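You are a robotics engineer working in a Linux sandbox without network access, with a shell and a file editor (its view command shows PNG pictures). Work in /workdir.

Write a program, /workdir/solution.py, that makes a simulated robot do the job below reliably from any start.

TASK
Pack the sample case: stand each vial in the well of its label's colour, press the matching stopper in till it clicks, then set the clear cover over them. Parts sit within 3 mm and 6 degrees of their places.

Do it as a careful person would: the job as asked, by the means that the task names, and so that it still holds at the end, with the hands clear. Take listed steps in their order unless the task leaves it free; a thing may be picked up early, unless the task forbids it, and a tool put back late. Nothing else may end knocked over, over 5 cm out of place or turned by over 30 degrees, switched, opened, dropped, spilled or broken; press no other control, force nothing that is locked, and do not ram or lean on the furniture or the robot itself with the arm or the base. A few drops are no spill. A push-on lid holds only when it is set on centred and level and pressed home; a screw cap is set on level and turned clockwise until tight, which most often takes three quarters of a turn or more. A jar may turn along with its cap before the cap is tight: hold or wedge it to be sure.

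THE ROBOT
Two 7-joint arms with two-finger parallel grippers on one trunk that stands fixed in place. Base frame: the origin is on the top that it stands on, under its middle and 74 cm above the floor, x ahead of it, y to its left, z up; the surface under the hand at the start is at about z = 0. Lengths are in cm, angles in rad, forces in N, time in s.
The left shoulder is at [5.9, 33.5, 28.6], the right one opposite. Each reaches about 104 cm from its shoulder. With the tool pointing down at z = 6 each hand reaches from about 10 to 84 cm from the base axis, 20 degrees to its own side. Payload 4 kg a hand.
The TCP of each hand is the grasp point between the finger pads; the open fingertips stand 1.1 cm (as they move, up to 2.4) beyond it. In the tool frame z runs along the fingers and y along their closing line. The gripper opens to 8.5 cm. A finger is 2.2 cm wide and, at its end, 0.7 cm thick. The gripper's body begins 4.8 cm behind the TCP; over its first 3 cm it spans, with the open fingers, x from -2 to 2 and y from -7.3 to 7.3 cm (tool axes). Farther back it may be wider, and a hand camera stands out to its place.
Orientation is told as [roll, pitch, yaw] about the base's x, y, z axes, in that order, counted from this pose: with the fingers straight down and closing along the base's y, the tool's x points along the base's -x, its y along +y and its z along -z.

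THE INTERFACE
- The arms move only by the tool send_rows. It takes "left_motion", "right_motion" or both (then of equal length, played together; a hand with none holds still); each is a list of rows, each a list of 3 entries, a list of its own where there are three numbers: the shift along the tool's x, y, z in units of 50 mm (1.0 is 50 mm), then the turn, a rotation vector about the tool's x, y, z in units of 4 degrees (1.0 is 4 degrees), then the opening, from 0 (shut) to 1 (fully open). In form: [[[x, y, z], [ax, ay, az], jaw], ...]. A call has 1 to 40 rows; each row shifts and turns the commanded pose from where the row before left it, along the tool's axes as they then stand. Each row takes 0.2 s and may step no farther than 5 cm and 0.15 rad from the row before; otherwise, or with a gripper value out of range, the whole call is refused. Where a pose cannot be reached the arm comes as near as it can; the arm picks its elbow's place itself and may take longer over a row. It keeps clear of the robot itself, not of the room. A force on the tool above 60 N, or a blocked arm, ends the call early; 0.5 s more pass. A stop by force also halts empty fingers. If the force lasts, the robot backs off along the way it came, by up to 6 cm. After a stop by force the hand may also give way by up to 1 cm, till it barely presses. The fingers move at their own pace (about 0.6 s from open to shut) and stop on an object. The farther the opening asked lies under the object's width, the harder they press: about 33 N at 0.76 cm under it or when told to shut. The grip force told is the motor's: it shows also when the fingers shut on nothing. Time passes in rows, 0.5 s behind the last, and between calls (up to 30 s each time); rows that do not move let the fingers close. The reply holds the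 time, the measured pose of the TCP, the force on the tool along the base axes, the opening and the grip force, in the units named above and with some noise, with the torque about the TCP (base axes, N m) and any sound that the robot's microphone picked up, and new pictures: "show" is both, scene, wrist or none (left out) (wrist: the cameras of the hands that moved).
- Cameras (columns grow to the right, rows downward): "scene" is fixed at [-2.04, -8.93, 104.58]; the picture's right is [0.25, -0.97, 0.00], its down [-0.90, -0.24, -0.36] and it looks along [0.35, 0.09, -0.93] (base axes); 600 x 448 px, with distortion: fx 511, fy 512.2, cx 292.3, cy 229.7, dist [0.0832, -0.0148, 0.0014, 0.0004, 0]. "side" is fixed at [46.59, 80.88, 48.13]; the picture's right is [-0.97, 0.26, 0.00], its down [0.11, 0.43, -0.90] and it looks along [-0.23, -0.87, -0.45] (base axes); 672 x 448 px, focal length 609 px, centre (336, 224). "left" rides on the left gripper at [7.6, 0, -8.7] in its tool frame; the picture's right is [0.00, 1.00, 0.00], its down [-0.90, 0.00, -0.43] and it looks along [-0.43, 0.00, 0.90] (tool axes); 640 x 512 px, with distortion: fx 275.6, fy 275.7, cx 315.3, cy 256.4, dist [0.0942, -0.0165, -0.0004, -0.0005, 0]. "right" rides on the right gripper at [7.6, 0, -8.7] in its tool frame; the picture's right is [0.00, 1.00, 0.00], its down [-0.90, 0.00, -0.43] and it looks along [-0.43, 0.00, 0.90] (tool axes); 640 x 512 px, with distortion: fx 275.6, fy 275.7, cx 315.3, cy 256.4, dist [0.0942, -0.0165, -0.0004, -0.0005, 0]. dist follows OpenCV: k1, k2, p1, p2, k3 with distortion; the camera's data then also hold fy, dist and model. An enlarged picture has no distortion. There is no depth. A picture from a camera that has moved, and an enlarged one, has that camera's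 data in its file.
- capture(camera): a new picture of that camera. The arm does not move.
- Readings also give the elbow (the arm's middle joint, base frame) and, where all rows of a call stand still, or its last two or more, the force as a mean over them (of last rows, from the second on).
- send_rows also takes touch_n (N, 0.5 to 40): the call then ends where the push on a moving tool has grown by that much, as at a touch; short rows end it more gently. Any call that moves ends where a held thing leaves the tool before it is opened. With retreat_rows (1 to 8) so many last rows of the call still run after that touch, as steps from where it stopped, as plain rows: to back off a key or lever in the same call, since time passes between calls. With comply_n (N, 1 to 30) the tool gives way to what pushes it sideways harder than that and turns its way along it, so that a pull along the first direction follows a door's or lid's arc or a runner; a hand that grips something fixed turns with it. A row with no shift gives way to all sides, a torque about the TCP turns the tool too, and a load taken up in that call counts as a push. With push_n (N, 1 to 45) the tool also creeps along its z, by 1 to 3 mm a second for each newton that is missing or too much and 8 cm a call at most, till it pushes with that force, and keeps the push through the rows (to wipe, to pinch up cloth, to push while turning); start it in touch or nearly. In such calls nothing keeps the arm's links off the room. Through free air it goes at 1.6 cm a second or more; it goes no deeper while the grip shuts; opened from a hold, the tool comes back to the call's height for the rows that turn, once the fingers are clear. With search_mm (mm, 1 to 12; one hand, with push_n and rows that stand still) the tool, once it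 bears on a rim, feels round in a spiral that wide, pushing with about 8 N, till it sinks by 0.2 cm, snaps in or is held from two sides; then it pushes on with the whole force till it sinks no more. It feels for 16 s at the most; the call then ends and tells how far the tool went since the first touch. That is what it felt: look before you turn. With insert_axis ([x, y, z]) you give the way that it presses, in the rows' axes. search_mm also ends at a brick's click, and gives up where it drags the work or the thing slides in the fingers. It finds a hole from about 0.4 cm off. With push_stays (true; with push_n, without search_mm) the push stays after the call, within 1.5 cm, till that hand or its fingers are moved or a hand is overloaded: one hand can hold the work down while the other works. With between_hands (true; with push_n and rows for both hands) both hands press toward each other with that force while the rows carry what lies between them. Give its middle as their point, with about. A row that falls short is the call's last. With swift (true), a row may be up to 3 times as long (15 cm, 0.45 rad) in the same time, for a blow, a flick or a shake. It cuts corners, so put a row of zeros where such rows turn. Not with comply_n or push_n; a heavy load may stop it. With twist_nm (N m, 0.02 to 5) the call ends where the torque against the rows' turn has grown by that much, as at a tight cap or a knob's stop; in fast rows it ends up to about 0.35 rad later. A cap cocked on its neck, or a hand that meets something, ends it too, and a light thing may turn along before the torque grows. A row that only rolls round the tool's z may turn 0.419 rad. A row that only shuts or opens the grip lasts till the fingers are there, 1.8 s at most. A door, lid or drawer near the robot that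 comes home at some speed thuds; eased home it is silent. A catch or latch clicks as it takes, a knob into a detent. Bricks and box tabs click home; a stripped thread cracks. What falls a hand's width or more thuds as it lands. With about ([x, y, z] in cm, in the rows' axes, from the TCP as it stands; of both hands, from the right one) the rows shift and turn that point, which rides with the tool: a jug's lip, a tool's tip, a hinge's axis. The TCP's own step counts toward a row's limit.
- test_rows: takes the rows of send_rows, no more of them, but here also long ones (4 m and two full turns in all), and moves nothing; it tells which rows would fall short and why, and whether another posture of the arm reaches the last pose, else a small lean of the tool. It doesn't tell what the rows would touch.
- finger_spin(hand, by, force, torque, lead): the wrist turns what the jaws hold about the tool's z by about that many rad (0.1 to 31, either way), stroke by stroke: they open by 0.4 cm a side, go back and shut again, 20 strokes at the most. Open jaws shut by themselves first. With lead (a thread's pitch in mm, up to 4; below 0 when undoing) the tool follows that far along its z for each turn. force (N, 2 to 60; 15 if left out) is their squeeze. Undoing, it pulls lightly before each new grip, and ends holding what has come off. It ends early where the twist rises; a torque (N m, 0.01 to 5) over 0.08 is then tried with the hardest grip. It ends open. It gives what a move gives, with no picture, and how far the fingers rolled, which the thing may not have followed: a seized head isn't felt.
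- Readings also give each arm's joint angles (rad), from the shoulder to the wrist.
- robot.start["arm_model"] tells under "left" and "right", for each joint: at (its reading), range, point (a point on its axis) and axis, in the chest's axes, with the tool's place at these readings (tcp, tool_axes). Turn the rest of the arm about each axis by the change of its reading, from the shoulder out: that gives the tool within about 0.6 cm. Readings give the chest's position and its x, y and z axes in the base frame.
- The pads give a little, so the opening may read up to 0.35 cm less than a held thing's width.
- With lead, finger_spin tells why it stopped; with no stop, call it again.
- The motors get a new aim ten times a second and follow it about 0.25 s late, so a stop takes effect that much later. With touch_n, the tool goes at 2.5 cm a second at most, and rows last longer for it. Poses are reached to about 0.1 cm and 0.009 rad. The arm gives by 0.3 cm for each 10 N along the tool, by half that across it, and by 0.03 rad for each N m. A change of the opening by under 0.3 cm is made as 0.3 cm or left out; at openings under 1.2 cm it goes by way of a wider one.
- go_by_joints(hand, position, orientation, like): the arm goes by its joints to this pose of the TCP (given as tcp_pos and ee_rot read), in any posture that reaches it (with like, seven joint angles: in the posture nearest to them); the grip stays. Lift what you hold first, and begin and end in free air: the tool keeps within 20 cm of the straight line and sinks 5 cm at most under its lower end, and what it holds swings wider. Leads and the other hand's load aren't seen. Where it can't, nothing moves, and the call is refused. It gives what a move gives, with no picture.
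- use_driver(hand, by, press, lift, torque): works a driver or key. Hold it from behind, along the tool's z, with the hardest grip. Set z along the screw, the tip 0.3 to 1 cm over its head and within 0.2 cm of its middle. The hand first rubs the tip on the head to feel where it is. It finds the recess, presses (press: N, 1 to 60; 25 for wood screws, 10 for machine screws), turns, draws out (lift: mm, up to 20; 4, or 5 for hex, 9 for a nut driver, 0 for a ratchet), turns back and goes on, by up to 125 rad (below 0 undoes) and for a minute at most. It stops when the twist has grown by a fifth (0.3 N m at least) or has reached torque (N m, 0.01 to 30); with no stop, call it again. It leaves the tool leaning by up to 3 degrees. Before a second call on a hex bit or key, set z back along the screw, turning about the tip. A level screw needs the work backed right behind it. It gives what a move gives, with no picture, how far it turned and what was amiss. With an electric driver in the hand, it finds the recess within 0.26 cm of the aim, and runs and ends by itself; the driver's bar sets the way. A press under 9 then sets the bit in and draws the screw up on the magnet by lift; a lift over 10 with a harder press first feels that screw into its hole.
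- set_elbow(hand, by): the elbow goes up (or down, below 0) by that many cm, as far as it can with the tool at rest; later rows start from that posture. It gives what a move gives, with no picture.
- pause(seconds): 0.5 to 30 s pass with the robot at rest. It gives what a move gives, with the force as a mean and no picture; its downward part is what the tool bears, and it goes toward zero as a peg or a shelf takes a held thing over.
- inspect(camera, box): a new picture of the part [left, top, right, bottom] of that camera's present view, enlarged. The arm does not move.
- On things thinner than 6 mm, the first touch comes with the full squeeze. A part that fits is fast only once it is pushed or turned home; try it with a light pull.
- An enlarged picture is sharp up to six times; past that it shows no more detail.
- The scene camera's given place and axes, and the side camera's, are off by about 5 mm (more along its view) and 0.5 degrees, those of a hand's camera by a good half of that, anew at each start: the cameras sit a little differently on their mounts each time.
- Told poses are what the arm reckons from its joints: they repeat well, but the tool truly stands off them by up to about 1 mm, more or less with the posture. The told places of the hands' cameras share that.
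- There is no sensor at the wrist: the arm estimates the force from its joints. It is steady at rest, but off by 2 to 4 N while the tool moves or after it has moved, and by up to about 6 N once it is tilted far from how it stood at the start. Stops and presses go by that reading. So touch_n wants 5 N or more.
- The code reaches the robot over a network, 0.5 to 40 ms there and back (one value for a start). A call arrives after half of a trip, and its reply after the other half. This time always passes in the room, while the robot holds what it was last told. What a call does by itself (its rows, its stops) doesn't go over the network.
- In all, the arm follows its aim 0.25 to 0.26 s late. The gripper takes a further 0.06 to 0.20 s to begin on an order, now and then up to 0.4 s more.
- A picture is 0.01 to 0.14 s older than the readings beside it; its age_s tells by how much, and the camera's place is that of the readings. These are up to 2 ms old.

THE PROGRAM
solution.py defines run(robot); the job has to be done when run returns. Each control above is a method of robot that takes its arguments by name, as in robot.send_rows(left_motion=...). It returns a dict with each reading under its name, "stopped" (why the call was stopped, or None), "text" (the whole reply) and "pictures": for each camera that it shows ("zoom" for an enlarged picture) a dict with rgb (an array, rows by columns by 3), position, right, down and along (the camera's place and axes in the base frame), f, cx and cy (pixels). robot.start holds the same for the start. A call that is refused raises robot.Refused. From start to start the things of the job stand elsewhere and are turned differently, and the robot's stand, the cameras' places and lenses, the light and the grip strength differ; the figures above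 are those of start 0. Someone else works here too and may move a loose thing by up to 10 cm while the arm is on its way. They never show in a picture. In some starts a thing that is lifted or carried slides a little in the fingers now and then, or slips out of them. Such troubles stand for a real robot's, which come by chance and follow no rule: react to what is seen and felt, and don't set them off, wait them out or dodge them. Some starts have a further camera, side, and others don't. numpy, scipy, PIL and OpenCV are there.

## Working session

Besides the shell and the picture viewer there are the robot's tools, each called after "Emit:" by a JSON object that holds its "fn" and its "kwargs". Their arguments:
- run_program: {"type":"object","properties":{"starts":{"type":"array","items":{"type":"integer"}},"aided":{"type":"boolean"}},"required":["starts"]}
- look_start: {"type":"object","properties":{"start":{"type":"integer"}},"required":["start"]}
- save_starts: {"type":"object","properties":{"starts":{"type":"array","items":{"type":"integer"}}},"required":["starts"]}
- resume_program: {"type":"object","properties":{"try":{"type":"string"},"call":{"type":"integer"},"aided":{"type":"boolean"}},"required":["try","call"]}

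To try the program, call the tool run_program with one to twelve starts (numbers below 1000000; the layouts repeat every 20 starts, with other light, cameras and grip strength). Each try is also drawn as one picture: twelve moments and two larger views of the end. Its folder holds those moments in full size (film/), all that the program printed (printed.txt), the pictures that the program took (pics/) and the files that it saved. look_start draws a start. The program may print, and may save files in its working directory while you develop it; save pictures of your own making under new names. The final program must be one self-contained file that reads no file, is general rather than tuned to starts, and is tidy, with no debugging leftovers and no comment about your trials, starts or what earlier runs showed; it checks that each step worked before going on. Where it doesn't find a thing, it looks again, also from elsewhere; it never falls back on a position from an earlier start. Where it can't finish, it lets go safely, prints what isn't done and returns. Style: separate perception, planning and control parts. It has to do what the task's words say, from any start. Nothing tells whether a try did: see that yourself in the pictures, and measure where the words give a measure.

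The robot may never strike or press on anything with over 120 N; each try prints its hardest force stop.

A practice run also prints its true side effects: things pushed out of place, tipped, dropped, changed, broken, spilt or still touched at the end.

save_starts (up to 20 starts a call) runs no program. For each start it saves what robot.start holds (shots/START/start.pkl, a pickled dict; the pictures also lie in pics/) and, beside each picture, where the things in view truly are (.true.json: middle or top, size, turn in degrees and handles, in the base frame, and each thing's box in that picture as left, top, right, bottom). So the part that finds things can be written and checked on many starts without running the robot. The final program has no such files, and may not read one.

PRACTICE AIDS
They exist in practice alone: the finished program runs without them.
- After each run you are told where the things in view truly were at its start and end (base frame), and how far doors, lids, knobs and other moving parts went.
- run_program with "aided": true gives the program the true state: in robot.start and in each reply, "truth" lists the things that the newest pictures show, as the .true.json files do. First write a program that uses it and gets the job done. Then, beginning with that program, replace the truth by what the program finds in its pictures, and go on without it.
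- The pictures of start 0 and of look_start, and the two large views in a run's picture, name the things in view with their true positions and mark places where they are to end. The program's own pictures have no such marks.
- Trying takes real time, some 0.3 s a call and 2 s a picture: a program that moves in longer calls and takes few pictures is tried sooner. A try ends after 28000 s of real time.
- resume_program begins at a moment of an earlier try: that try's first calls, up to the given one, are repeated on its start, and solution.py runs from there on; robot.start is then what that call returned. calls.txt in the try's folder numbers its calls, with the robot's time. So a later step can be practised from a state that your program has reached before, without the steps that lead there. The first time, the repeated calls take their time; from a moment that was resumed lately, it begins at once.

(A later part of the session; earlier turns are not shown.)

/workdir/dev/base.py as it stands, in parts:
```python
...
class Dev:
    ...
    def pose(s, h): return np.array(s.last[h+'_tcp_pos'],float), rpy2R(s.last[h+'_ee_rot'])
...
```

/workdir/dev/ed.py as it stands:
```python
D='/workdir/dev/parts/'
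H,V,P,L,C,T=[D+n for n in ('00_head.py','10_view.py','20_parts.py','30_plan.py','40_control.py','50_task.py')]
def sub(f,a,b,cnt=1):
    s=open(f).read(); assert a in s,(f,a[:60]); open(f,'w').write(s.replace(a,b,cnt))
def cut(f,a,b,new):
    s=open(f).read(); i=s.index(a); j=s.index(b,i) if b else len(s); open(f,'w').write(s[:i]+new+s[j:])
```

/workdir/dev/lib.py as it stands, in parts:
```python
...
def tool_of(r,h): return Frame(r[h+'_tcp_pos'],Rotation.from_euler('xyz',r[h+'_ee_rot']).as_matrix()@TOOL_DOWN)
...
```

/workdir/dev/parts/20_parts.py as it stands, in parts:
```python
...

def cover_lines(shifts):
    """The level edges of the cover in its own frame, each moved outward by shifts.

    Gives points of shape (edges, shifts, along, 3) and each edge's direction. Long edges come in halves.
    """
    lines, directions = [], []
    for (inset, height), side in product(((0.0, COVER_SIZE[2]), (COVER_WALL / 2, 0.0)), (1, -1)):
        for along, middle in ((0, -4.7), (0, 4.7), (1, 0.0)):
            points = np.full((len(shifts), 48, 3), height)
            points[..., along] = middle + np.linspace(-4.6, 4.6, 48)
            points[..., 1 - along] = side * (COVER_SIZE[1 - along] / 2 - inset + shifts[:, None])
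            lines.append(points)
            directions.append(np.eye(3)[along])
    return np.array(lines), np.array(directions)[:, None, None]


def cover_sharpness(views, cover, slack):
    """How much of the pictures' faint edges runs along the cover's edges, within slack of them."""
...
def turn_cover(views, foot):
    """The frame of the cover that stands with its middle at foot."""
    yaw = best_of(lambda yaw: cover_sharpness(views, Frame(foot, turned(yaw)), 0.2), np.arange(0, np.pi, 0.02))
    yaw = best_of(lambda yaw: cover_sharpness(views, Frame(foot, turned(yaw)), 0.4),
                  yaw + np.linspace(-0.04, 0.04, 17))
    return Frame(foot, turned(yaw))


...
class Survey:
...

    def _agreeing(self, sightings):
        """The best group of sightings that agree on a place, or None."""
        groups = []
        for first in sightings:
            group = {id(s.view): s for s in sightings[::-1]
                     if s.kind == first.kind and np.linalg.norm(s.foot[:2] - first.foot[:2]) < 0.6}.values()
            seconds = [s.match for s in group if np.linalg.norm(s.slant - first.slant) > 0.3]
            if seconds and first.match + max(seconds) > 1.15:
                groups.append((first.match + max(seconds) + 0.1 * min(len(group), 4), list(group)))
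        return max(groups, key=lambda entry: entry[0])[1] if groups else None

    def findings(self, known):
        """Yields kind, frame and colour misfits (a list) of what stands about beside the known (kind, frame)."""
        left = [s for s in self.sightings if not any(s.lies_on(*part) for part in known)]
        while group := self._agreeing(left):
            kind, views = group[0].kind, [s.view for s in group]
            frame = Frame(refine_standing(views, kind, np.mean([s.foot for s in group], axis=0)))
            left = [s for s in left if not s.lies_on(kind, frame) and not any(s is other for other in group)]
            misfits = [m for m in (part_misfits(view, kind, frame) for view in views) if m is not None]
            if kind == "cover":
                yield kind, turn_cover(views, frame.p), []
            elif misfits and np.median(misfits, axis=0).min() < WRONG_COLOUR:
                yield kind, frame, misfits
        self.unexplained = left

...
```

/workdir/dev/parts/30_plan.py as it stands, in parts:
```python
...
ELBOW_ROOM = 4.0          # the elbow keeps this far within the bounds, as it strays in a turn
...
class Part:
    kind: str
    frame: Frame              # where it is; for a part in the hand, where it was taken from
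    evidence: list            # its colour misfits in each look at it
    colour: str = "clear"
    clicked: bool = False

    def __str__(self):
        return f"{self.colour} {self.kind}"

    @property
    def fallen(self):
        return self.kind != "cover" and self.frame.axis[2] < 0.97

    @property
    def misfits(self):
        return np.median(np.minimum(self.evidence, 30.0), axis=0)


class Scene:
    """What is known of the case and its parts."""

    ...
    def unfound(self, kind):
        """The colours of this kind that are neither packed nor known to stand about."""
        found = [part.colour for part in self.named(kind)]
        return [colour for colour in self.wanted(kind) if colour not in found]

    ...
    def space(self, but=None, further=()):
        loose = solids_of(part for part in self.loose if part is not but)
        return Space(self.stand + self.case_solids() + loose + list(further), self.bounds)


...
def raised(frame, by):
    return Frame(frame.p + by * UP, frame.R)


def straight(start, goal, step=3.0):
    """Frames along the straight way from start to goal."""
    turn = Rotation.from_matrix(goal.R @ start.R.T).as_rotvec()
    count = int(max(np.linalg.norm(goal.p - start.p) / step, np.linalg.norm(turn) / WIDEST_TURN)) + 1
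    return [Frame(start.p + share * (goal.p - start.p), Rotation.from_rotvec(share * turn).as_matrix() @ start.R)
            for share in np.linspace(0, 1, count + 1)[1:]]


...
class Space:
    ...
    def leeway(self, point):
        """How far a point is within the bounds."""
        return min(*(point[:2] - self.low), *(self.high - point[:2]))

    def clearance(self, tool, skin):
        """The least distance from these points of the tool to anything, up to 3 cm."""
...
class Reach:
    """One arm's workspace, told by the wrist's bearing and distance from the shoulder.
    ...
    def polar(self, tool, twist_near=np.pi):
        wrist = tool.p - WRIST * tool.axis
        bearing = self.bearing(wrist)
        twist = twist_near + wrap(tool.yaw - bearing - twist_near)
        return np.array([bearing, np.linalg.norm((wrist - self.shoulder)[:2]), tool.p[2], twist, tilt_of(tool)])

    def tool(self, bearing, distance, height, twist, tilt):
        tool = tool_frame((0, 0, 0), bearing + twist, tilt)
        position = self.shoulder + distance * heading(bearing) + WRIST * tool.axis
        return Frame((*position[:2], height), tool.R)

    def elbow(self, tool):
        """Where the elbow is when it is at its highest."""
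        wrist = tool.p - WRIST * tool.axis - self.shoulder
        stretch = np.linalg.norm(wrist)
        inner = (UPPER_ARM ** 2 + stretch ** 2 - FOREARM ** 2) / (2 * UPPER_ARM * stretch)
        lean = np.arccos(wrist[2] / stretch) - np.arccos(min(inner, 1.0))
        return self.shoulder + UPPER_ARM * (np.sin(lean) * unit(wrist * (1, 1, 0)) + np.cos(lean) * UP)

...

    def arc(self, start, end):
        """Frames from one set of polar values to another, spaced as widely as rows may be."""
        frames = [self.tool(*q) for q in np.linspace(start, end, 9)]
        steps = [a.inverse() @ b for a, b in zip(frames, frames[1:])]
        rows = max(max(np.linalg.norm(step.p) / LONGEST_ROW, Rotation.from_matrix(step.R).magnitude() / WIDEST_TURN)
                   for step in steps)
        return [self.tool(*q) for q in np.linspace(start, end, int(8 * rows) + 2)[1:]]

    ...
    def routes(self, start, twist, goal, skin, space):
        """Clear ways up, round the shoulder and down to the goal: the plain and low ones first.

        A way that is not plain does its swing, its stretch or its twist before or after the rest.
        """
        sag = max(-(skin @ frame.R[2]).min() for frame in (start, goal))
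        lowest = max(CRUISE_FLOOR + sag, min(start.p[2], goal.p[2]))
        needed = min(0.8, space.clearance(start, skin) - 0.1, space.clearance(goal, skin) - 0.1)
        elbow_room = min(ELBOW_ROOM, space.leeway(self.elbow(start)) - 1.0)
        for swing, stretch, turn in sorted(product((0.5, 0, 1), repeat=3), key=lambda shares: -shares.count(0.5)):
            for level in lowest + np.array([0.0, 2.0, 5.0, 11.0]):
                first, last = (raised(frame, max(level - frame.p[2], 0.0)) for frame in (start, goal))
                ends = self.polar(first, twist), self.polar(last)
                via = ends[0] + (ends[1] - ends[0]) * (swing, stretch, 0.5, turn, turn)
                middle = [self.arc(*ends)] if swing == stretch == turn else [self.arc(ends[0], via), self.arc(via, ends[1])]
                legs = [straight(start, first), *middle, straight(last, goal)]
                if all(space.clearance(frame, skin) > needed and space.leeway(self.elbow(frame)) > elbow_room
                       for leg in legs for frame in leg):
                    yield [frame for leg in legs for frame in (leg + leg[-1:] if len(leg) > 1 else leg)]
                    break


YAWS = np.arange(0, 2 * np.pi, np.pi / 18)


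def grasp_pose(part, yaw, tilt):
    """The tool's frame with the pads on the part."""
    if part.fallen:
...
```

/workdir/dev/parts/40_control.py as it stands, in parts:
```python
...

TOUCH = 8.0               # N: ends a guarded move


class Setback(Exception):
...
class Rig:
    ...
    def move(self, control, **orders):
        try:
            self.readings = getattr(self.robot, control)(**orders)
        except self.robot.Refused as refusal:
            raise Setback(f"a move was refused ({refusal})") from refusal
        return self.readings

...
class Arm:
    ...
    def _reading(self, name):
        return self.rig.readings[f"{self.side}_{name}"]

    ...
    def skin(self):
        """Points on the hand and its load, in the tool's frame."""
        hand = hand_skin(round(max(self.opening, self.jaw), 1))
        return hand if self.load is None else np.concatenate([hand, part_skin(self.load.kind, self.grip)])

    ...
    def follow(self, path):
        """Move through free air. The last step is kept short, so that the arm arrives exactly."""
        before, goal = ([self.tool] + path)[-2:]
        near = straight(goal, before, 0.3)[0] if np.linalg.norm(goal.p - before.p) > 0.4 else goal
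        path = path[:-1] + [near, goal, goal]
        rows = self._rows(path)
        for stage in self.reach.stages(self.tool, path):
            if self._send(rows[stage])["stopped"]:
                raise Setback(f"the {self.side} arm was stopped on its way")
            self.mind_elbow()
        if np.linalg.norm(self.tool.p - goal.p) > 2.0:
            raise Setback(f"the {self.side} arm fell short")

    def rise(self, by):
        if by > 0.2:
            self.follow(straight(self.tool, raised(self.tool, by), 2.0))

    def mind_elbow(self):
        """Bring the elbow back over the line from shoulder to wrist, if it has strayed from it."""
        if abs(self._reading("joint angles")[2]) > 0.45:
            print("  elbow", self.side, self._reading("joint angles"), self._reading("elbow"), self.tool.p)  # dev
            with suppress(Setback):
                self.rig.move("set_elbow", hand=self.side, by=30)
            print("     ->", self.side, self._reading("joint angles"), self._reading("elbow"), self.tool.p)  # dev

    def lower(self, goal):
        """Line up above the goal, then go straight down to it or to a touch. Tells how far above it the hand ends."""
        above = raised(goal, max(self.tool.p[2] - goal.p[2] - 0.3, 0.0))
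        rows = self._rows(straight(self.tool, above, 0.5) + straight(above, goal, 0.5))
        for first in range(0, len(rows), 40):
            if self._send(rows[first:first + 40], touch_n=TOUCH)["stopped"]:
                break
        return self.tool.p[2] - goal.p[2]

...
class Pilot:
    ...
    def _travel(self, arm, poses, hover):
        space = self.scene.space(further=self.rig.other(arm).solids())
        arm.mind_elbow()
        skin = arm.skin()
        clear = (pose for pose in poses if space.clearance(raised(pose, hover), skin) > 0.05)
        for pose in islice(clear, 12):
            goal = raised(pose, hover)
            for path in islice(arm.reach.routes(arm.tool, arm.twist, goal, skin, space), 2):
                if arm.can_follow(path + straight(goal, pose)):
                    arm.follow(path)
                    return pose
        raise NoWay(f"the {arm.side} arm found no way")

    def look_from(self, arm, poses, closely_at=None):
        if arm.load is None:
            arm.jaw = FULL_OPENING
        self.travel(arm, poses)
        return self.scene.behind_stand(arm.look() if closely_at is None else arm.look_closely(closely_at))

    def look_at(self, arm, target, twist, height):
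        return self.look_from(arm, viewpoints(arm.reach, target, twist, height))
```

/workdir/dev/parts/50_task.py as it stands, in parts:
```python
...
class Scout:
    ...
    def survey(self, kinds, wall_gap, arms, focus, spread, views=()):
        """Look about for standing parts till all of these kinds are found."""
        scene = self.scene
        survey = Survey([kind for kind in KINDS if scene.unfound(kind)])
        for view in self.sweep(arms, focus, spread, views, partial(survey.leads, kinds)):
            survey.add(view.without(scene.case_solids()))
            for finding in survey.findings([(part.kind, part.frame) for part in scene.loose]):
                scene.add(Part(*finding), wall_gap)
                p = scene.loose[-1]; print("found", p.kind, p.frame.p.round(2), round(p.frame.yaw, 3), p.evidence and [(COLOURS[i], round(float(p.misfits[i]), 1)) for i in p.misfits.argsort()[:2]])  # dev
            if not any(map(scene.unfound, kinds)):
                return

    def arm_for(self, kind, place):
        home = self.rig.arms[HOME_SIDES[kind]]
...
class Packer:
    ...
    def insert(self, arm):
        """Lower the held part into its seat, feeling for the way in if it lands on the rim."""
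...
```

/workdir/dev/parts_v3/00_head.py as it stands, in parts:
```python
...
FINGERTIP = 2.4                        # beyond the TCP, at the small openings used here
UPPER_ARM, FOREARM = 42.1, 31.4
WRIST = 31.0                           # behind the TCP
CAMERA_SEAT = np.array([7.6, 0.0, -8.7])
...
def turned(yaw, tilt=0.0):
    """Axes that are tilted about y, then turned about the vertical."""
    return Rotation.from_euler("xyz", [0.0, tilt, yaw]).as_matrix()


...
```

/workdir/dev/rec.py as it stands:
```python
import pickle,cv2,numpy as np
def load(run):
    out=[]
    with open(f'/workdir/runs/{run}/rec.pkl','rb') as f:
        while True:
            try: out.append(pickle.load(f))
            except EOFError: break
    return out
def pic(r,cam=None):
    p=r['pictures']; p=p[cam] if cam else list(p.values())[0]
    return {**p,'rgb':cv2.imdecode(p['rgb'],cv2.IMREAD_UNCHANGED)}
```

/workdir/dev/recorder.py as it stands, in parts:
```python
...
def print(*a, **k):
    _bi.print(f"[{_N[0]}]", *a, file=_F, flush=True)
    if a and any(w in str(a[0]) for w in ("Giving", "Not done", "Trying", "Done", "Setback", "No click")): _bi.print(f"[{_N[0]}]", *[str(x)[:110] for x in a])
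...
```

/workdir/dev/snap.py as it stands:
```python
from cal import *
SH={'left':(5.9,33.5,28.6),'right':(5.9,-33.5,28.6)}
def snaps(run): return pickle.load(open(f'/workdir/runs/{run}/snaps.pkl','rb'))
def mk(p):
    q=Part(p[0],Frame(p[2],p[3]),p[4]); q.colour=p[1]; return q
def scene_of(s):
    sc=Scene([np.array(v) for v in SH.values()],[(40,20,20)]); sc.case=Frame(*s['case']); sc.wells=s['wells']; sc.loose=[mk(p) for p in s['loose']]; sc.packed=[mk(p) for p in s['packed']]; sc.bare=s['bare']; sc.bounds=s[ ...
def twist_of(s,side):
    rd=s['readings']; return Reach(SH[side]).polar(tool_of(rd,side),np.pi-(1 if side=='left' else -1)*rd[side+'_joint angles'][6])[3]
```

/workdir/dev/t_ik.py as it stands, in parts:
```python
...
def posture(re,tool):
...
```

```bash
cd /workdir && grep -n "DROP" -A45 runs/014_start18/log.txt | grep -A45 "DROP clear" | grep -v "elbow\| -> " | cut -c1-170; ls runs/014_start18 runs/014_start18/film
```

```text
417:[628] DROP clear cover [ 37.32 -19.1   20.65]
418-[629] Setback: the right arm was stopped on its way (practice drop of clear cover).
419-[633]   look right [ 40. -21.  21.] 3.9 -0.0 1
420-[638]   look right [ 40. -21.  21.] 0.9 -0.0 2
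423-[644]   look right [ 34. -11.  21.] 4.6 -0.0 3
426-[648]   look right [ 31. -24.  21.] 4.6 0.0 3
427-[651]   look right [ 42. -32.  21.] 3.1 0.0 3
428-[654]   look right [43. -4. 21.] 2.4 0.0 2
429-[657]   look right [ 32. -33.  21.] 0.9 -0.0 2
432-[662]   look right [ 31. -41.  21.] 3.1 -0.0 0
435-[666]   look right [ 42. -32.  21.] 3.1 0.0 0
440-[672]   look right [ 21. -11.  21.] 0.9 -0.0 0
451-[683]   look right [ 14. -58.  21.] 5.4 -0.0 0
458-[690]   look right [ 51. -47.  21.] 3.2 -0.0 0
runs/014_start18:
calls.txt
film
film.png
log.txt
notes.pkl
pics
printed.txt
rec.pkl
solution.py

runs/014_start18/film:
00_0s.png
01_39s.png
02_79s.png
03_119s.png
04_168s.png
05_245s.png
06_342s.png
07_479s.png
08_662s.png
09_774s.png
10_907s.png
11_1008s.png
```

View /workdir/runs/014_start18/film/11_1008s.png

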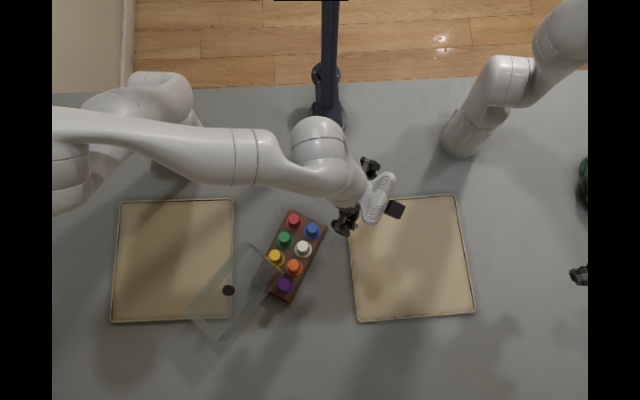

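```bash
cd /workdir && grep -h "slip\|left the\|leaves\|heard: .*thud" runs/00[789]*/log.txt runs/011*/log.txt | cut -c1-160; python3 - <<'EOF'
import sys; sys.path.insert(0,'dev')
from rec import *
import glob,os
tot=0
for d in sorted(glob.glob('runs/00[89]*')+glob.glob('runs/011*')+glob.glob('runs/012*')+glob.glob('runs/014*')):
    R=load(os.path.basename(d))
    ev=[(i,r['stopped'][:60], r['left_tcp_pos'] if 'left_motion' in kw else r['right_tcp_pos']) for i,(n,kw,r) in enumerate(R) if isinstance(r,dict) and r.get('stopped') and 'asked' not in r['stopped']]
    if ev: print(d,ev[:5])
EOF
```

```text
[312]    stopped: stopped in row 3 (right hand): the held thing left the tool; the commanded pose is now the measured one
[384]    stopped: stopped in row 4 (right hand): the held thing left the tool; the commanded pose is now the measured one
[305]    stopped: stopped in row 15 (right hand): the held thing left the tool; the commanded pose is now the measured one
[305]    heard: thud
[326]    stopped: stopped in row 5 (right hand): the held thing left the tool; the commanded pose is now the measured one
[326] Setback: the black stopper slipped out of the hand.
[117]    stopped: stopped in row 9 (left hand): the held thing left the tool; the commanded pose is now the measured one
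[117]    heard: thud
[372]    stopped: stopped in row 5 (left hand): the held thing left the tool; the commanded pose is now the measured one
[100]    stopped: stopped in row 9 (left hand): the held thing left the tool; the commanded pose is now the measured one
[57]    stopped: stopped in row 9 (left hand): the held thing left the tool; the commanded pose is now the measured one
[57]    heard: thud
runs/008_start2 [(312, 'stopped in row 3 (right hand): the held thing left the tool;', [10.75, -42.29, 7.28]), (333, 'stopped in row 12 (right hand): the arm was blocked (arm nea', [10.11, -40.54, 14.06]), (349, 'stopped in row 12 (right hand): the arm was blocked (arm nea', [10.21, -40.47, 14.01]), (410, 'stopped in row 12 (right hand): the arm was blocked (arm nea', [11.44, -41.36, 14.15])]
runs/009_start14 [(384, 'stopped in row 4 (right hand): the held thing left the tool;', [46.88, -31.34, 18.95])]
runs/009_start17 [(305, 'stopped in row 15 (right hand): the held thing left the tool', [33.01, -28.55, 13.85]), (326, 'stopped in row 5 (right hand): the held thing left the tool;', [30.72, 1.89, 11.48])]
runs/009_start5 [(117, 'stopped in row 9 (left hand): the held thing left the tool; ', [34.24, 20.29, 15.54]), (372, 'stopped in row 5 (left hand): the held thing left the tool; ', [11.67, -20.65, 13.94])]
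runs/009_start7 [(100, 'stopped in row 9 (left hand): the held thing left the tool; ', [37.49, 22.81, 15.74])]
runs/009_start8 [(57, 'stopped in row 9 (left hand): the held thing left the tool; ', [42.28, 8.07, 15.72])]
runs/011_start7 [(68, 'stopped in row 5 (left hand): it sank and bears again, or is', [43.81, -2.48, 6.43])]
runs/012_start15 [(315, 'stopped in row 5 (left hand): it sank and bears again, or is', [25.78, 7.13, 7.25]), (410, 'stopped in row 5 (left hand): it sank and bears again, or is', [25.91, 7.21, 7.37]), (417, 'stopped in row 5 (left hand): it sank and bears again, or is', [25.9, 7.2, 7.36]), (424, 'stopped in row 5 (left hand): it sank and bears again, or is', [25.83, 7.22, 7.35]), (600, 'stopped in row 5 (left hand): it sank and bears again, or is', [25.84, 7.35, 7.38])]
runs/012_start4 [(535, 'stopped in row 4 (right hand): the arm was blocked (upper ar', [24.8, -24.93, 10.99]), (556, 'stopped in row 13 (right hand): the arm was blocked (upper a', [24.91, -24.83, 7.08]), (577, 'stopped in row 12 (right hand): the arm was blocked (upper a', [24.81, -24.77, 7.53]), (598, 'stopped in row 12 (right hand): the arm was blocked (upper a', [25.07, -25.13, 7.19]), (619, 'stopped in row 13 (right hand): the arm was blocked (upper a', [25.01, -25.09, 6.09])]
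runs/014_start18 [(703, 'stopped in row 32 (right hand): the arm was blocked; the com', [26.52, 4.85, 21.8])]
runs/014_start19 [(407, 'stopped in row 15 (right hand): the arm was blocked (upper a', [30.44, -30.14, 13.08])]
```

```bash
cd /workdir && cp -r dev/parts dev/parts_v4 && cd dev && python3 - <<'EOF'
from ed import *
cut(L,'    def elbow(self, tool):','    def arc(self','''    def posture(self, tool):
        """The seven joints' angles with the elbow at its highest, each counted the right-handed way round."""
        wrist = tool.p - WRIST * tool.axis - self.shoulder
        stretch, bearing = np.linalg.norm(wrist), np.arctan2(wrist[1], wrist[0])
        corners = np.arccos(np.clip((stretch ** 2 + LINKS ** 2 - LINKS[::-1] ** 2) / (2 * stretch * LINKS), -1, 1))
        lean, dip = np.arccos(wrist[2] / stretch) + corners * (-1, 1)
        hand = turned(bearing, dip).T @ tool.R
        return np.array([bearing, lean, 0.0, dip - lean, np.arctan2(hand[1, 2], hand[0, 2]),
                         np.arctan2(np.hypot(*hand[:2, 2]), hand[2, 2]), np.arctan2(-hand[2, 1], hand[2, 0])])

    def elbow(self, tool):
        return self.shoulder + LINKS[0] * turned(*self.posture(tool)[:2])[:, 2]

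    def bends_wrist_well(self, tool, slack=0.0):
        """Whether the wrist is clear of its stops and of lying straight, where it may flip over."""
        roll, bend, spin = self.posture(tool)[4:]
        return abs(roll) < 1.8 + slack and 0.35 - slack < bend < 2.0 + slack and abs(spin) < 2.35 + slack

    def holds(self, tool):
        bearing, distance, _, twist, _ = self.polar(tool)
        stretch = np.linalg.norm(tool.p - WRIST * tool.axis - self.shoulder)
        return (abs(bearing) < 2.2 and distance > 20 and 25.3 < stretch < 69 and abs(twist - np.pi) < 2.35
                and self.bends_wrist_well(tool))

''')
cut(L,'        elbow_room = min(','\n\nYAWS','''        elbow_room = min(ELBOW_ROOM, space.leeway(self.elbow(start)) - 1.0)
        slack = 0.12 if self.bends_wrist_well(start, 0.05) else np.inf

        def passable(frame):
            return (self.bends_wrist_well(frame, slack) and space.leeway(self.elbow(frame)) > elbow_room
                    and space.clearance(frame, skin) > needed)

        for swing, stretch, turn in sorted(product((0.5, 0, 1), repeat=3), key=lambda shares: -shares.count(0.5)):
            for level in lowest + np.array([0.0, 2.0, 5.0, 11.0]):
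                first, last = (self.polar(raised(frame, max(level - frame.p[2], 0.0)), twist_near)
                               for frame, twist_near in ((start, twist), (goal, np.pi)))
                via = first + (last - first) * (swing, stretch, 0.5, turn, turn)
                stops = [first, last] if swing == stretch == turn else [first, via, last]
                legs = [straight(start, self.tool(*first)), *map(self.arc, stops, stops[1:]),
                        straight(self.tool(*last), goal)]
                if all(map(passable, chain(*legs))):
                    yield [frame for leg in legs for frame in (leg + leg[-1:] if len(leg) > 1 else leg)]
                    break
''')
sub(H,'UPPER_ARM, FOREARM = 42.1, 31.4\n','LINKS = np.array([42.1, 31.4])         # upper arm and forearm\n')
cut(C,'    def mind_elbow(self):','    def lower(','''    def lift_elbow(self):
        """Bring the elbow back toward its highest place, if it has strayed from there."""
        if np.linalg.norm(self._reading("elbow") - self.reach.elbow(self.tool)) > ELBOW_STRAY:
            print("  elbow", self.side, self._reading("joint angles"), self._reading("elbow"), self.tool.p)  # dev
            with suppress(Setback):
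                self.rig.move("set_elbow", hand=self.side, by=30)
            print("     ->", self.side, self._reading("joint angles"), self._reading("elbow"), self.tool.p)  # dev

    def unwind(self):
        """Go by the joints to the plain posture for the tool's pose."""
        print("  unwind", self.side, self._reading("joint angles"), self.plain_posture.round(2), self.tool.p)  # dev
        with suppress(Setback):
            self.rig.move("go_by_joints", hand=self.side, position=self._reading("tcp_pos"),
                          orientation=self._reading("ee_rot"), like=self.plain_posture.tolist())
        print("     ->", self.side, self._reading("joint angles"), self._reading("elbow"), self.tool.p)  # dev

''')
sub(C,'            self.mind_elbow()\n','            self.lift_elbow()\n')
sub(C,'''    @property
    def holds_something''','''    @property
    def plain_posture(self):
        return self.reach.posture(self.tool) * (-self.sign, 1, 1, 1, self.sign, 1, self.sign)

    @property
    def wound_up(self):
        """Whether the joints have drifted far from the plain posture, as they do when the hand twists."""
        return np.abs(self._reading("joint angles") - self.plain_posture).max() > 0.55

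    @property
    def holds_something''')
sub(C,'        arm.mind_elbow()\n','        self._unwind(arm, space)\n')
sub(C,'''found no way")
''','''found no way")

    @staticmethod
    def _unwind(arm, space):
        """Let an arm that is wound up take its plain posture, if its hand is empty and has room to sway."""
        climb = max(17.0 - arm.tool.p[2], 0.0)
        if arm.wound_up and arm.load is None and space.clearance(raised(arm.tool, climb), arm.skin()) > 2.5:
            arm.rise(climb)
            arm.unwind()
''')
sub(C,'TOUCH = 8.0               # N: ends a guarded move\n','TOUCH = 8.0               # N: ends a guarded move\nELBOW_STRAY = 8.0         # from its highest place, before it is lifted\n')
# one cover only, and only with its edges
sub(P,'''                yield kind, turn_cover(views, frame.p), []
''','''                frame = turn_cover(views, frame.p)
                if cover_sharpness(views, frame, 0.2) > LEAST_SHARPNESS:
                    yield kind, frame, []
''')
sub(P,'''def cover_lines(shifts):''','''LEAST_SHARPNESS = 0.08


def cover_lines(shifts):''')
sub(T,'''            if not any(map(scene.unfound, kinds)):
                return
''','''            if not any(map(scene.unfound, kinds)):
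                return
            survey.keep_to([kind for kind in survey.kinds if scene.unfound(kind)])
''')
sub(P,'''    def _agreeing(self''','''    def keep_to(self, kinds):
        self.kinds = kinds
        self.sightings = [s for s in self.sightings if s.kind in kinds]

    def _agreeing(self''')
EOF
for k in vial stopper; do (python3 t_mc.py $k 1 60 > /tmp/mc_$k.txt 2>&1 &); done; sleep 240; cat /tmp/mc_*.txt
```

```text
no rest 0 1/334 [ 21.6 -27.4   1.2] [-0.96  0.27  0.  ] l c3.0 t0.00 cl2.6 -> [32.  7.] 1.6 l c0.9 t-0.62 cl1.9
no rest 0 4/343 [ 18.2 -12.    1. ] [ 0. -0. -1.] r c3.9 t-0.62 cl1.1 -> [42. 24.] 1.6 l c0.8 t-0.62 cl3.0
no rest 0 0/284 [ 27.3 -16.6   1. ] [ 0.  0. -1.] l c3.9 t-0.62 cl1.2
no rest 0 1/354 [ 33.5 -41.7   1. ] [ 0.  0. -1.] l c4.3 t-0.62 cl2.6 -> [ 48. -21.] 1.6 r c3.0 t0.00 cl3.0 -> [39.  6.] 1.6 l c0.9 t-0.62 cl3.0
no grasp 0 4/343 [ 36.  -27.4   1. ] [-0. -0. -1.]
no rest 0 3/310 [ 16.4 -17.3   1.2] [ 0.8 -0.6  0. ] l c0.9 t-0.62 cl1.2
no grasp 0 3/310 [ 36.4 -26.3   1. ] [ 0. -0. -1.]
no rest 0 1/334 [ 35.1 -18.9   1. ] [ 0. -0. -1.] l c4.9 t-0.25 cl0.9
no rest 0 1/334 [ 20.5 -29.5   1.2] [ 0.17 -0.99  0.  ] l c3.0 t0.00 cl2.7 -> [30.  6.] 1.6 l c0.8 t-0.62 cl2.8
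no rest 0 4/343 [20.9 -9.3  1. ] [ 0.  0. -1.] l c3.8 t-0.62 cl1.3
no rest 0 1/354 [ 31.8 -35.1   1.3] [ 0.1  -0.9   0.43] l c3.1 t0.25 cl1.5 -> [30.  6.] 1.6 l c0.8 t-0.62 cl2.7
no rest 0 4/343 [ 35.  -11.7   1. ] [-0. -0. -1.] l c4.2 t-0.62 cl1.2
no rest 0 3/310 [ 14.  -12.5   1. ] [ 0.  0. -1.] l c3.8 t-0.62 cl1.0
no rest 0 3/310 [ 30.3 -21.6   1. ] [ 0.  0. -1.] l c4.9 t0.55 cl1.7 -> [ 41. -12.] 1.6 l c1.4 t-0.62 cl0.8
no rest 0 3/346 [  8.1 -16.7   1. ] [-0. -0. -1.] l c3.9 t-0.62 cl1.4
no rest 0 3/310 [ 29.2 -13.7   1.2] [-0.48 -0.88  0.  ] l c4.7 t-0.25 cl0.5 -> [44. -9.] 1.6 l c1.1 t-0.62 cl2.5
no rest 0 4/343 [29.  -7.8  1. ] [ 0. -0. -1.] l c3.9 t-0.62 cl1.7
no rest 0 0/284 [ 40.8 -17.1   1. ] [-0. -0. -1.] l c4.1 t-0.62 cl1.2
no rest 0 1/334 [ 30.7 -22.8   1. ] [-0.  0. -1.] r c3.9 t-0.62 cl0.9 -> [42. 16.] 1.6 l c0.8 t-0.62 cl3.0
no rest 0 1/334 [ 40.8 -16.6   1.2] [0.91 0.42 0.  ] l c3.0 t0.00 cl1.4 -> [39.  6.] 1.6 l c0.9 t-0.62 cl3.0
no rest 0 4/343 [ 17.8 -21.1   1. ] [-0.  0. -1.] l c5.3 t-0.45 cl0.7
no rest 0 0/284 [59.2 -7.7  1. ] [-0. -0. -1.] l c3.5 t0.95 cl2.8 -> [40. 14.] 1.6 l c1.0 t-0.62 cl3.0
no rest 0 3/329 [ 29.6 -34.6   1. ] [ 0.  0. -1.] l c3.6 t0.80 cl1.6 -> [ 41. -12.] 1.6 l c1.4 t-0.62 cl0.8
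no rest 0 3/329 [ 31.7 -20.7   1.2] [-0.36 -0.93  0.  ] l c3.0 t0.00 cl2.7 -> [36. 16.] 1.6 l c0.9 t-0.62 cl3.0
no rest 0 0/284 [ 43.9 -14.9   1. ] [-0. -0. -1.] r c4.2 t-0.45 cl0.9 -> [42. 18.] 1.6 l c0.8 t-0.62 cl0.9
no grasp 0 1/354 [ 36.1 -37.5   1.2] [0.08 1.   0.  ]
no rest 0 0/284 [ 31.4 -25.1   1.2] [0.14 0.99 0.  ] l c3.7 t0.25 cl0.7 -> [36. 14.] 1.6 l c1.0 t-0.62 cl3.0
no rest 0 1/354 [ 30.4 -21.5   1. ] [-0. -0. -1.] l c5.1 t-0.25 cl0.8 -> [ 44. -23.] 1.6 l c3.0 t0.00 cl2.9 -> [40.  7.] 1.6 l c0.8 t-0.62 cl2.4
no rest 24 4/343 [7.  3.4 1.2] [0.05 1.   0.  ] r c3.7 t-0.62 cl0.9
no rest 0 1/354 [ 32.7 -22.1   1. ] [-0.  0. -1.] r c3.9 t-0.62 cl1.2 -> [42. 16.] 1.6 l c0.8 t-0.62 cl3.0
[('no grasp 0', 3), ('no rest 0', 26), ('no rest 24', 1), ('ok 1', 10), ('ok 2', 19), ('ok 3', 1)] 1.1 s each
no rest 0 0/124 [31.2 12.3  1.1] [ 0.88 -0.47  0.  ] l c0.8 t-0.62 cl3.0
no rest 0 0/58 [26.9 10.8  1.1] [-0.81 -0.59  0.  ] l c1.0 t-0.62 cl2.2
no rest 0 0/58 [47.5 11.9  1.1] [0.84 0.55 0.  ] r c3.0 t0.00 cl2.3 -> [26. 28.] 1.6 l c1.3 t-0.45 cl1.3
no rest 0 0/150 [42.3 24.8  1.1] [0.43 0.9  0.  ] l c3.0 t0.00 cl1.4 -> [42. 17.] 1.6 l c0.9 t-0.62 cl3.0
no grasp 0 0/150 [37.7  2.8  1.1] [ 0.66 -0.75  0.  ]
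no rest 0 0/108 [41.  16.   1.1] [ 0.92 -0.39  0.  ] l c0.8 t-0.62 cl1.2
no rest 0 0/124 [35.   5.6  1.1] [ 0.99 -0.15  0.  ] r c3.1 t-0.25 cl2.4 -> [26. 28.] 1.6 l c1.3 t-0.45 cl1.3
no rest 0 0/174 [42.7 28.6  1.1] [-0.23  0.97  0.  ] l c1.5 t-0.62 cl3.0
no rest 0 0/124 [39.6 18.3  1.1] [-0.98  0.19  0.  ] l c3.1 t-0.25 cl1.0 -> [30. 19.] 1.6 l c1.0 t-0.62 cl3.0
no rest 0 4/57 [42.7 21.1  1.1] [-1.  0.  0.] l c4.7 t0.00 cl0.5 -> [48.  4.] 1.6 l c1.0 t-0.62 cl3.0
no rest 0 0/108 [38.1  3.9  1.1] [ 0.73 -0.68  0.  ] r c4.0 t-0.25 cl0.7 -> [26. 28.] 1.6 l c1.3 t-0.45 cl1.3
no rest 0 3/48 [34.9 21.1  1.1] [0.11 0.99 0.  ] r c3.1 t0.25 cl1.4 -> [ 43. -12.] 1.6 r c0.9 t-0.62 cl2.1
no grasp 0 0/150 [40.6  3.1  1.1] [-0.46 -0.89  0.  ]
no rest 0 4/89 [38.6 11.2  1.1] [ 0.97 -0.25  0.  ] r c3.0 t-0.25 cl2.2 -> [19. 18.] 1.6 l c0.9 t-0.62 cl3.0
no grasp 0 0/58 [38.2 10.1  1.1] [0.97 0.24 0.  ]
no rest 0 0/90 [45.6 17.6  1.1] [0.59 0.81 0.  ] r c3.2 t0.25 cl0.9 -> [26. 28.] 1.6 l c1.3 t-0.45 cl1.3
no rest 0 4/73 [32.8 11.8  1.1] [-0.16 -0.99  0.  ] r c4.8 t-0.25 cl0.5 -> [19. 18.] 1.6 l c0.9 t-0.62 cl3.0
no grasp 0 0/42 [39.6 21.4  1.1] [0.7  0.71 0.  ]
no rest 0 4/89 [42.6 13.2  1.1] [0.97 0.22 0.  ] l c0.9 t-0.62 cl1.2
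no rest 0 0/74 [38.4  9.2  1.1] [0.9  0.44 0.  ] r c3.1 t0.25 cl1.0 -> [26. 28.] 1.6 l c1.3 t-0.45 cl1.3
no rest 0 1/77 [26.   9.   1.1] [-0.94 -0.34  0.  ] l c1.0 t-0.62 cl1.5
no rest 0 4/57 [36.2 34.4  1.1] [-0.94  0.34  0.  ] l c4.3 t-0.25 cl0.6 -> [48.  4.] 1.6 l c1.0 t-0.62 cl3.0
no rest 0 4/57 [40.3 29.   1.1] [0.09 1.   0.  ] l c3.0 t-0.25 cl1.0 -> [48.  7.] 1.6 l c1.0 t-0.62 cl3.0
no grasp 0 0/74 [42.1 21.3  1.1] [0.85 0.53 0.  ]
no rest 0 0/150 [38.5 22.4  1.1] [0.34 0.94 0.  ] l c2.9 t-0.62 cl0.4
no grasp 0 4/73 [44.  29.6  1.1] [ 0.9  -0.44  0.  ]
[('no grasp 0', 6), ('no rest 0', 20), ('ok 1', 13), ('ok 2', 21)] 0.5 s each
```

```bash
cd /workdir/dev && python3 - <<'EOF'
from snap import *
re=Reach(SH['left'])
for tilt in (0.95,0.75):
  print('tilt',tilt,' rows: wrist distance; cols: twist; (roll bend spin | tcp dist)')
  for d in (25,30,35,40,45,50,55,60):
    s=f'{d} '
    for tw in (0.8,1.2,1.6,2.0,2.4,2.8):
        t=re.tool(0,d,4.5,tw,tilt); p=re.posture(t); s+=f"[{p[4]:5.2f} {p[5]:4.2f} {p[6]:5.2f}|{np.linalg.norm((t.p-re.shoulder)[:2]):3.0f}{'*' if re.holds(t) else ' '}] "
    print(s)
EOF
```

```text
tilt 0.95  rows: wrist distance; cols: twist; (roll bend spin | tcp dist)
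25 [-1.02 0.75 -2.81| 20 ] [-1.44 0.87 -2.75| 28 ] [-1.82 0.99 -2.76| 36 ] [-2.17 1.11 -2.82| 42 ] [-2.51 1.20 -2.91| 47 ] [-2.85 1.25 -3.03| 49 ] 
30 [-0.87 0.87 -3.03| 22 ] [-1.29 0.91 -3.00| 31 ] [-1.69 0.96 -2.99| 40 ] [-2.07 1.00 -3.01| 47 ] [-2.45 1.04 -3.05| 51 ] [-2.82 1.06 -3.10| 54 ] 
35 [-0.78 0.98  3.10| 25 ] [-1.17 0.97  3.09| 35 ] [-1.57 0.95  3.09| 44 ] [-1.97 0.93  3.09| 51 ] [-2.38 0.92  3.10| 56 ] [-2.79 0.91  3.12| 59 ] 
40 [-0.72 1.09  2.99| 29 ] [-1.09 1.03  2.93| 39 ] [-1.46 0.96  2.91| 48 ] [-1.86 0.88  2.92| 55 ] [-2.29 0.82  2.96| 61 ] [-2.74 0.77  3.05| 64 ] 
45 [-0.68 1.20  2.89| 33 ] [-1.02 1.10  2.80| 43 ] [-1.37 0.98  2.74| 52 ] [-1.75 0.85  2.74| 60 ] [-2.17 0.73  2.81| 66 ] [-2.67 0.65  2.96| 69 ] 
50 [-0.65 1.30  2.80| 37 ] [-0.97 1.17  2.67| 47 ] [-1.28 1.01  2.58| 57 ] [-1.63 0.83  2.56| 65 ] [-2.03 0.66  2.63| 71 ] [-2.57 0.53  2.84| 74 ] 
55 [-0.63 1.41  2.72| 42 ] [-0.92 1.25  2.55| 52 ] [-1.21 1.06  2.43| 61 ] [-1.50 0.84  2.37| 69 ] [-1.86 0.61  2.41| 76 ] [-2.40 0.42  2.65| 79 ] 
60 [-0.62 1.53  2.63| 46 ] [-0.89 1.34  2.43| 56 ] [-1.13 1.11  2.28| 66*] [-1.37 0.86  2.18| 74*] [-1.65 0.58  2.15| 80*] [-2.11 0.32  2.34| 84 ] 
tilt 0.75  rows: wrist distance; cols: twist; (roll bend spin | tcp dist)
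25 [-0.94 0.65 -2.95| 18 ] [-1.37 0.71 -2.91| 26 ] [-1.77 0.77 -2.91| 33 ] [-2.14 0.83 -2.95| 39 ] [-2.50 0.87 -3.00| 43 ] [-2.85 0.90 -3.07| 45 ] 
30 [-0.79 0.76  3.13| 22 ] [-1.19 0.76  3.12| 30 ] [-1.58 0.75  3.12| 37 ] [-1.99 0.74  3.12| 43 ] [-2.39 0.74  3.13| 48 ] [-2.79 0.74  3.13| 50 ] 
35 [-0.70 0.87  2.99| 25 ] [-1.05 0.82  2.94| 34 ] [-1.43 0.76  2.91| 41 ] [-1.83 0.70  2.91| 48 ] [-2.26 0.64  2.96| 53 ] [-2.73 0.60  3.05| 55 ] 
40 [-0.63 0.97  2.89| 29 ] [-0.96 0.89  2.79| 38 ] [-1.29 0.79  2.72| 46 ] [-1.67 0.67  2.70| 52 ] [-2.10 0.56  2.76| 57 ] [-2.62 0.48  2.93| 60 ] 
45 [-0.59 1.08  2.80| 34 ] [-0.88 0.97  2.66| 42 ] [-1.18 0.83  2.55| 50 ] [-1.50 0.67  2.50| 57 ] [-1.90 0.51  2.54| 62 ] [-2.47 0.37  2.76| 65 ] 
50 [-0.56 1.19  2.73| 38 ] [-0.82 1.05  2.55| 47 ] [-1.08 0.88  2.40| 55 ] [-1.35 0.69  2.30| 62*] [-1.67 0.48  2.27| 67*] [-2.20 0.29  2.47| 70 ] 
55 [-0.53 1.30  2.65| 43 ] [-0.77 1.14  2.44| 51 ] [-0.99 0.95  2.26| 59*] [-1.20 0.73  2.11| 67*] [-1.42 0.48  1.99| 72*] [-1.74 0.23  2.00| 75 ] 
60 [-0.52 1.42  2.58| 48 ] [-0.73 1.25  2.34| 56*] [-0.92 1.03  2.12| 64*] [-1.07 0.79  1.92| 71*] [-1.18 0.52  1.71| 77*] [-1.17 0.25  1.41| 80 ] 
```

```bash
cd /workdir/dev && cat > t_trace.py <<'EOF'
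from snap import *
np.set_printoptions(suppress=True,linewidth=200,precision=2)
run,s,a,b=sys.argv[1],sys.argv[2],int(sys.argv[3]),int(sys.argv[4]); R=load(run); re=Reach(SH[s]); last=None
for i in range(a,b):
    n,kw,r=R[i]
    if not isinstance(r,dict) or 'left_joint angles' not in r: continue
    j=np.array(r[s+'_joint angles']); t=tool_of(r,s)
    if last is None or np.abs(j-last).max()>.03: print(i,n[:9],len(kw.get(s+'_motion',[])),j,re.polar(t),round(np.linalg.norm(r[s+'_elbow']-re.elbow(t))),(r.get('stopped') or '')[:50])
    last=j
EOF
python3 t_trace.py 014_start1 right 262 285; echo; python3 t_trace.py 014_start19 right 344 362
```

```text
262 send_rows 7 [ 0.2   0.72  0.08  2.06 -0.15  0.81  0.01] [ 0.16 39.23  2.73  2.99 -0.45] 1 
265 send_rows 23 [ 1.78  0.98  0.38  2.47 -0.67 -0.88 -0.52] [ 1.49 26.35  4.57  2.17  0.94] 9 
266 send_rows 7 [ 1.76  1.04  0.36  2.46 -0.66 -0.92 -0.56] [ 1.49 26.33  2.7   2.17  0.94] 9 stopped in row 6 (right hand): the force on the to
268 send_rows 5 [ 1.8   0.86  0.42  2.49 -0.68 -0.81 -0.43] [ 1.49 26.3   7.7   2.18  0.94] 9 
270 send_rows 22 [ 0.39  0.68 -1.02  1.55 -2.54 -1.25  0.38] [ 0.98 47.42 20.95  0.89  0.  ] 16 
271 set_elbow 0 [ 0.87  0.47 -0.16  1.57 -3.06 -1.1   0.83] [ 0.98 47.39 20.95  0.89 -0.  ] 2 
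274 send_rows 12 [ 0.51  0.65 -0.61  1.67 -2.7  -0.96  1.4 ] [ 0.91 47.36 13.41  1.78  0.  ] 10 
275 set_elbow 0 [ 0.73  0.58 -0.25  1.68 -2.96 -0.9   1.63] [ 0.9  47.36 13.37  1.78  0.  ] 4 
278 send_rows 16 [ 0.53  0.79 -0.81  1.54 -2.52 -1.08  2.6 ] [ 0.99 50.96 13.19  3.1   0.  ] 14 
279 set_elbow 0 [ 0.89  0.64 -0.17  1.55 -3.01 -0.95  3.  ] [ 0.99 50.93 13.26  3.1   0.  ] 3 

345 send_rows 15 [ 0.92  0.35 -0.24  2.11  0.14  0.71  0.67] [ 1.12 34.19 13.21  3.95 -0.02] 3 
346 send_rows 10 [ 1.59  0.46  0.53  2.24 -0.1  -0.04 -0.34] [ 1.19 32.76 13.23  2.68  0.59] 7 
347 set_elbow 0 [ 1.44  0.44  0.34  2.23 -1.14 -0.11  0.72] [ 1.19 32.77 13.2   2.67  0.59] 4 
348 send_rows 13 [ 1.4   0.9   0.23  2.29 -1.16 -0.78 -0.13] [ 1.23 32.29  5.08  1.91  0.94] 5 
349 send_rows 7 [ 1.39  0.99  0.21  2.27 -1.12 -0.82 -0.22] [ 1.24 32.21  2.55  1.91  0.94] 5 stopped in row 7 (right hand): the force on the to
351 send_rows 5 [ 1.42  0.83  0.25  2.3  -1.21 -0.76 -0.06] [ 1.24 32.16  7.55  1.9   0.94] 5 
353 send_rows 15 [ 0.35  0.52 -0.49  1.55 -2.88 -1.13  2.17] [ 0.67 47.54 20.99  2.39  0.  ] 7 
354 set_elbow 0 [ 0.44  0.5  -0.34  1.55 -2.96 -1.12  2.24] [ 0.67 47.59 20.99  2.39  0.  ] 5 
357 send_rows 10 [ 0.3   0.64 -0.46  1.64 -2.81 -0.94  1.51] [ 0.6  48.3  13.27  1.79 -0.  ] 8 
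358 set_elbow 0 [ 0.4   0.61 -0.3   1.64 -2.93 -0.92  1.61] [ 0.6  48.35 13.28  1.79 -0.  ] 5 
361 send_rows 16 [ 0.26  0.79 -0.75  1.49 -2.57 -1.09  2.65] [ 0.69 52.08 13.29  3.09 -0.  ] 13 
```

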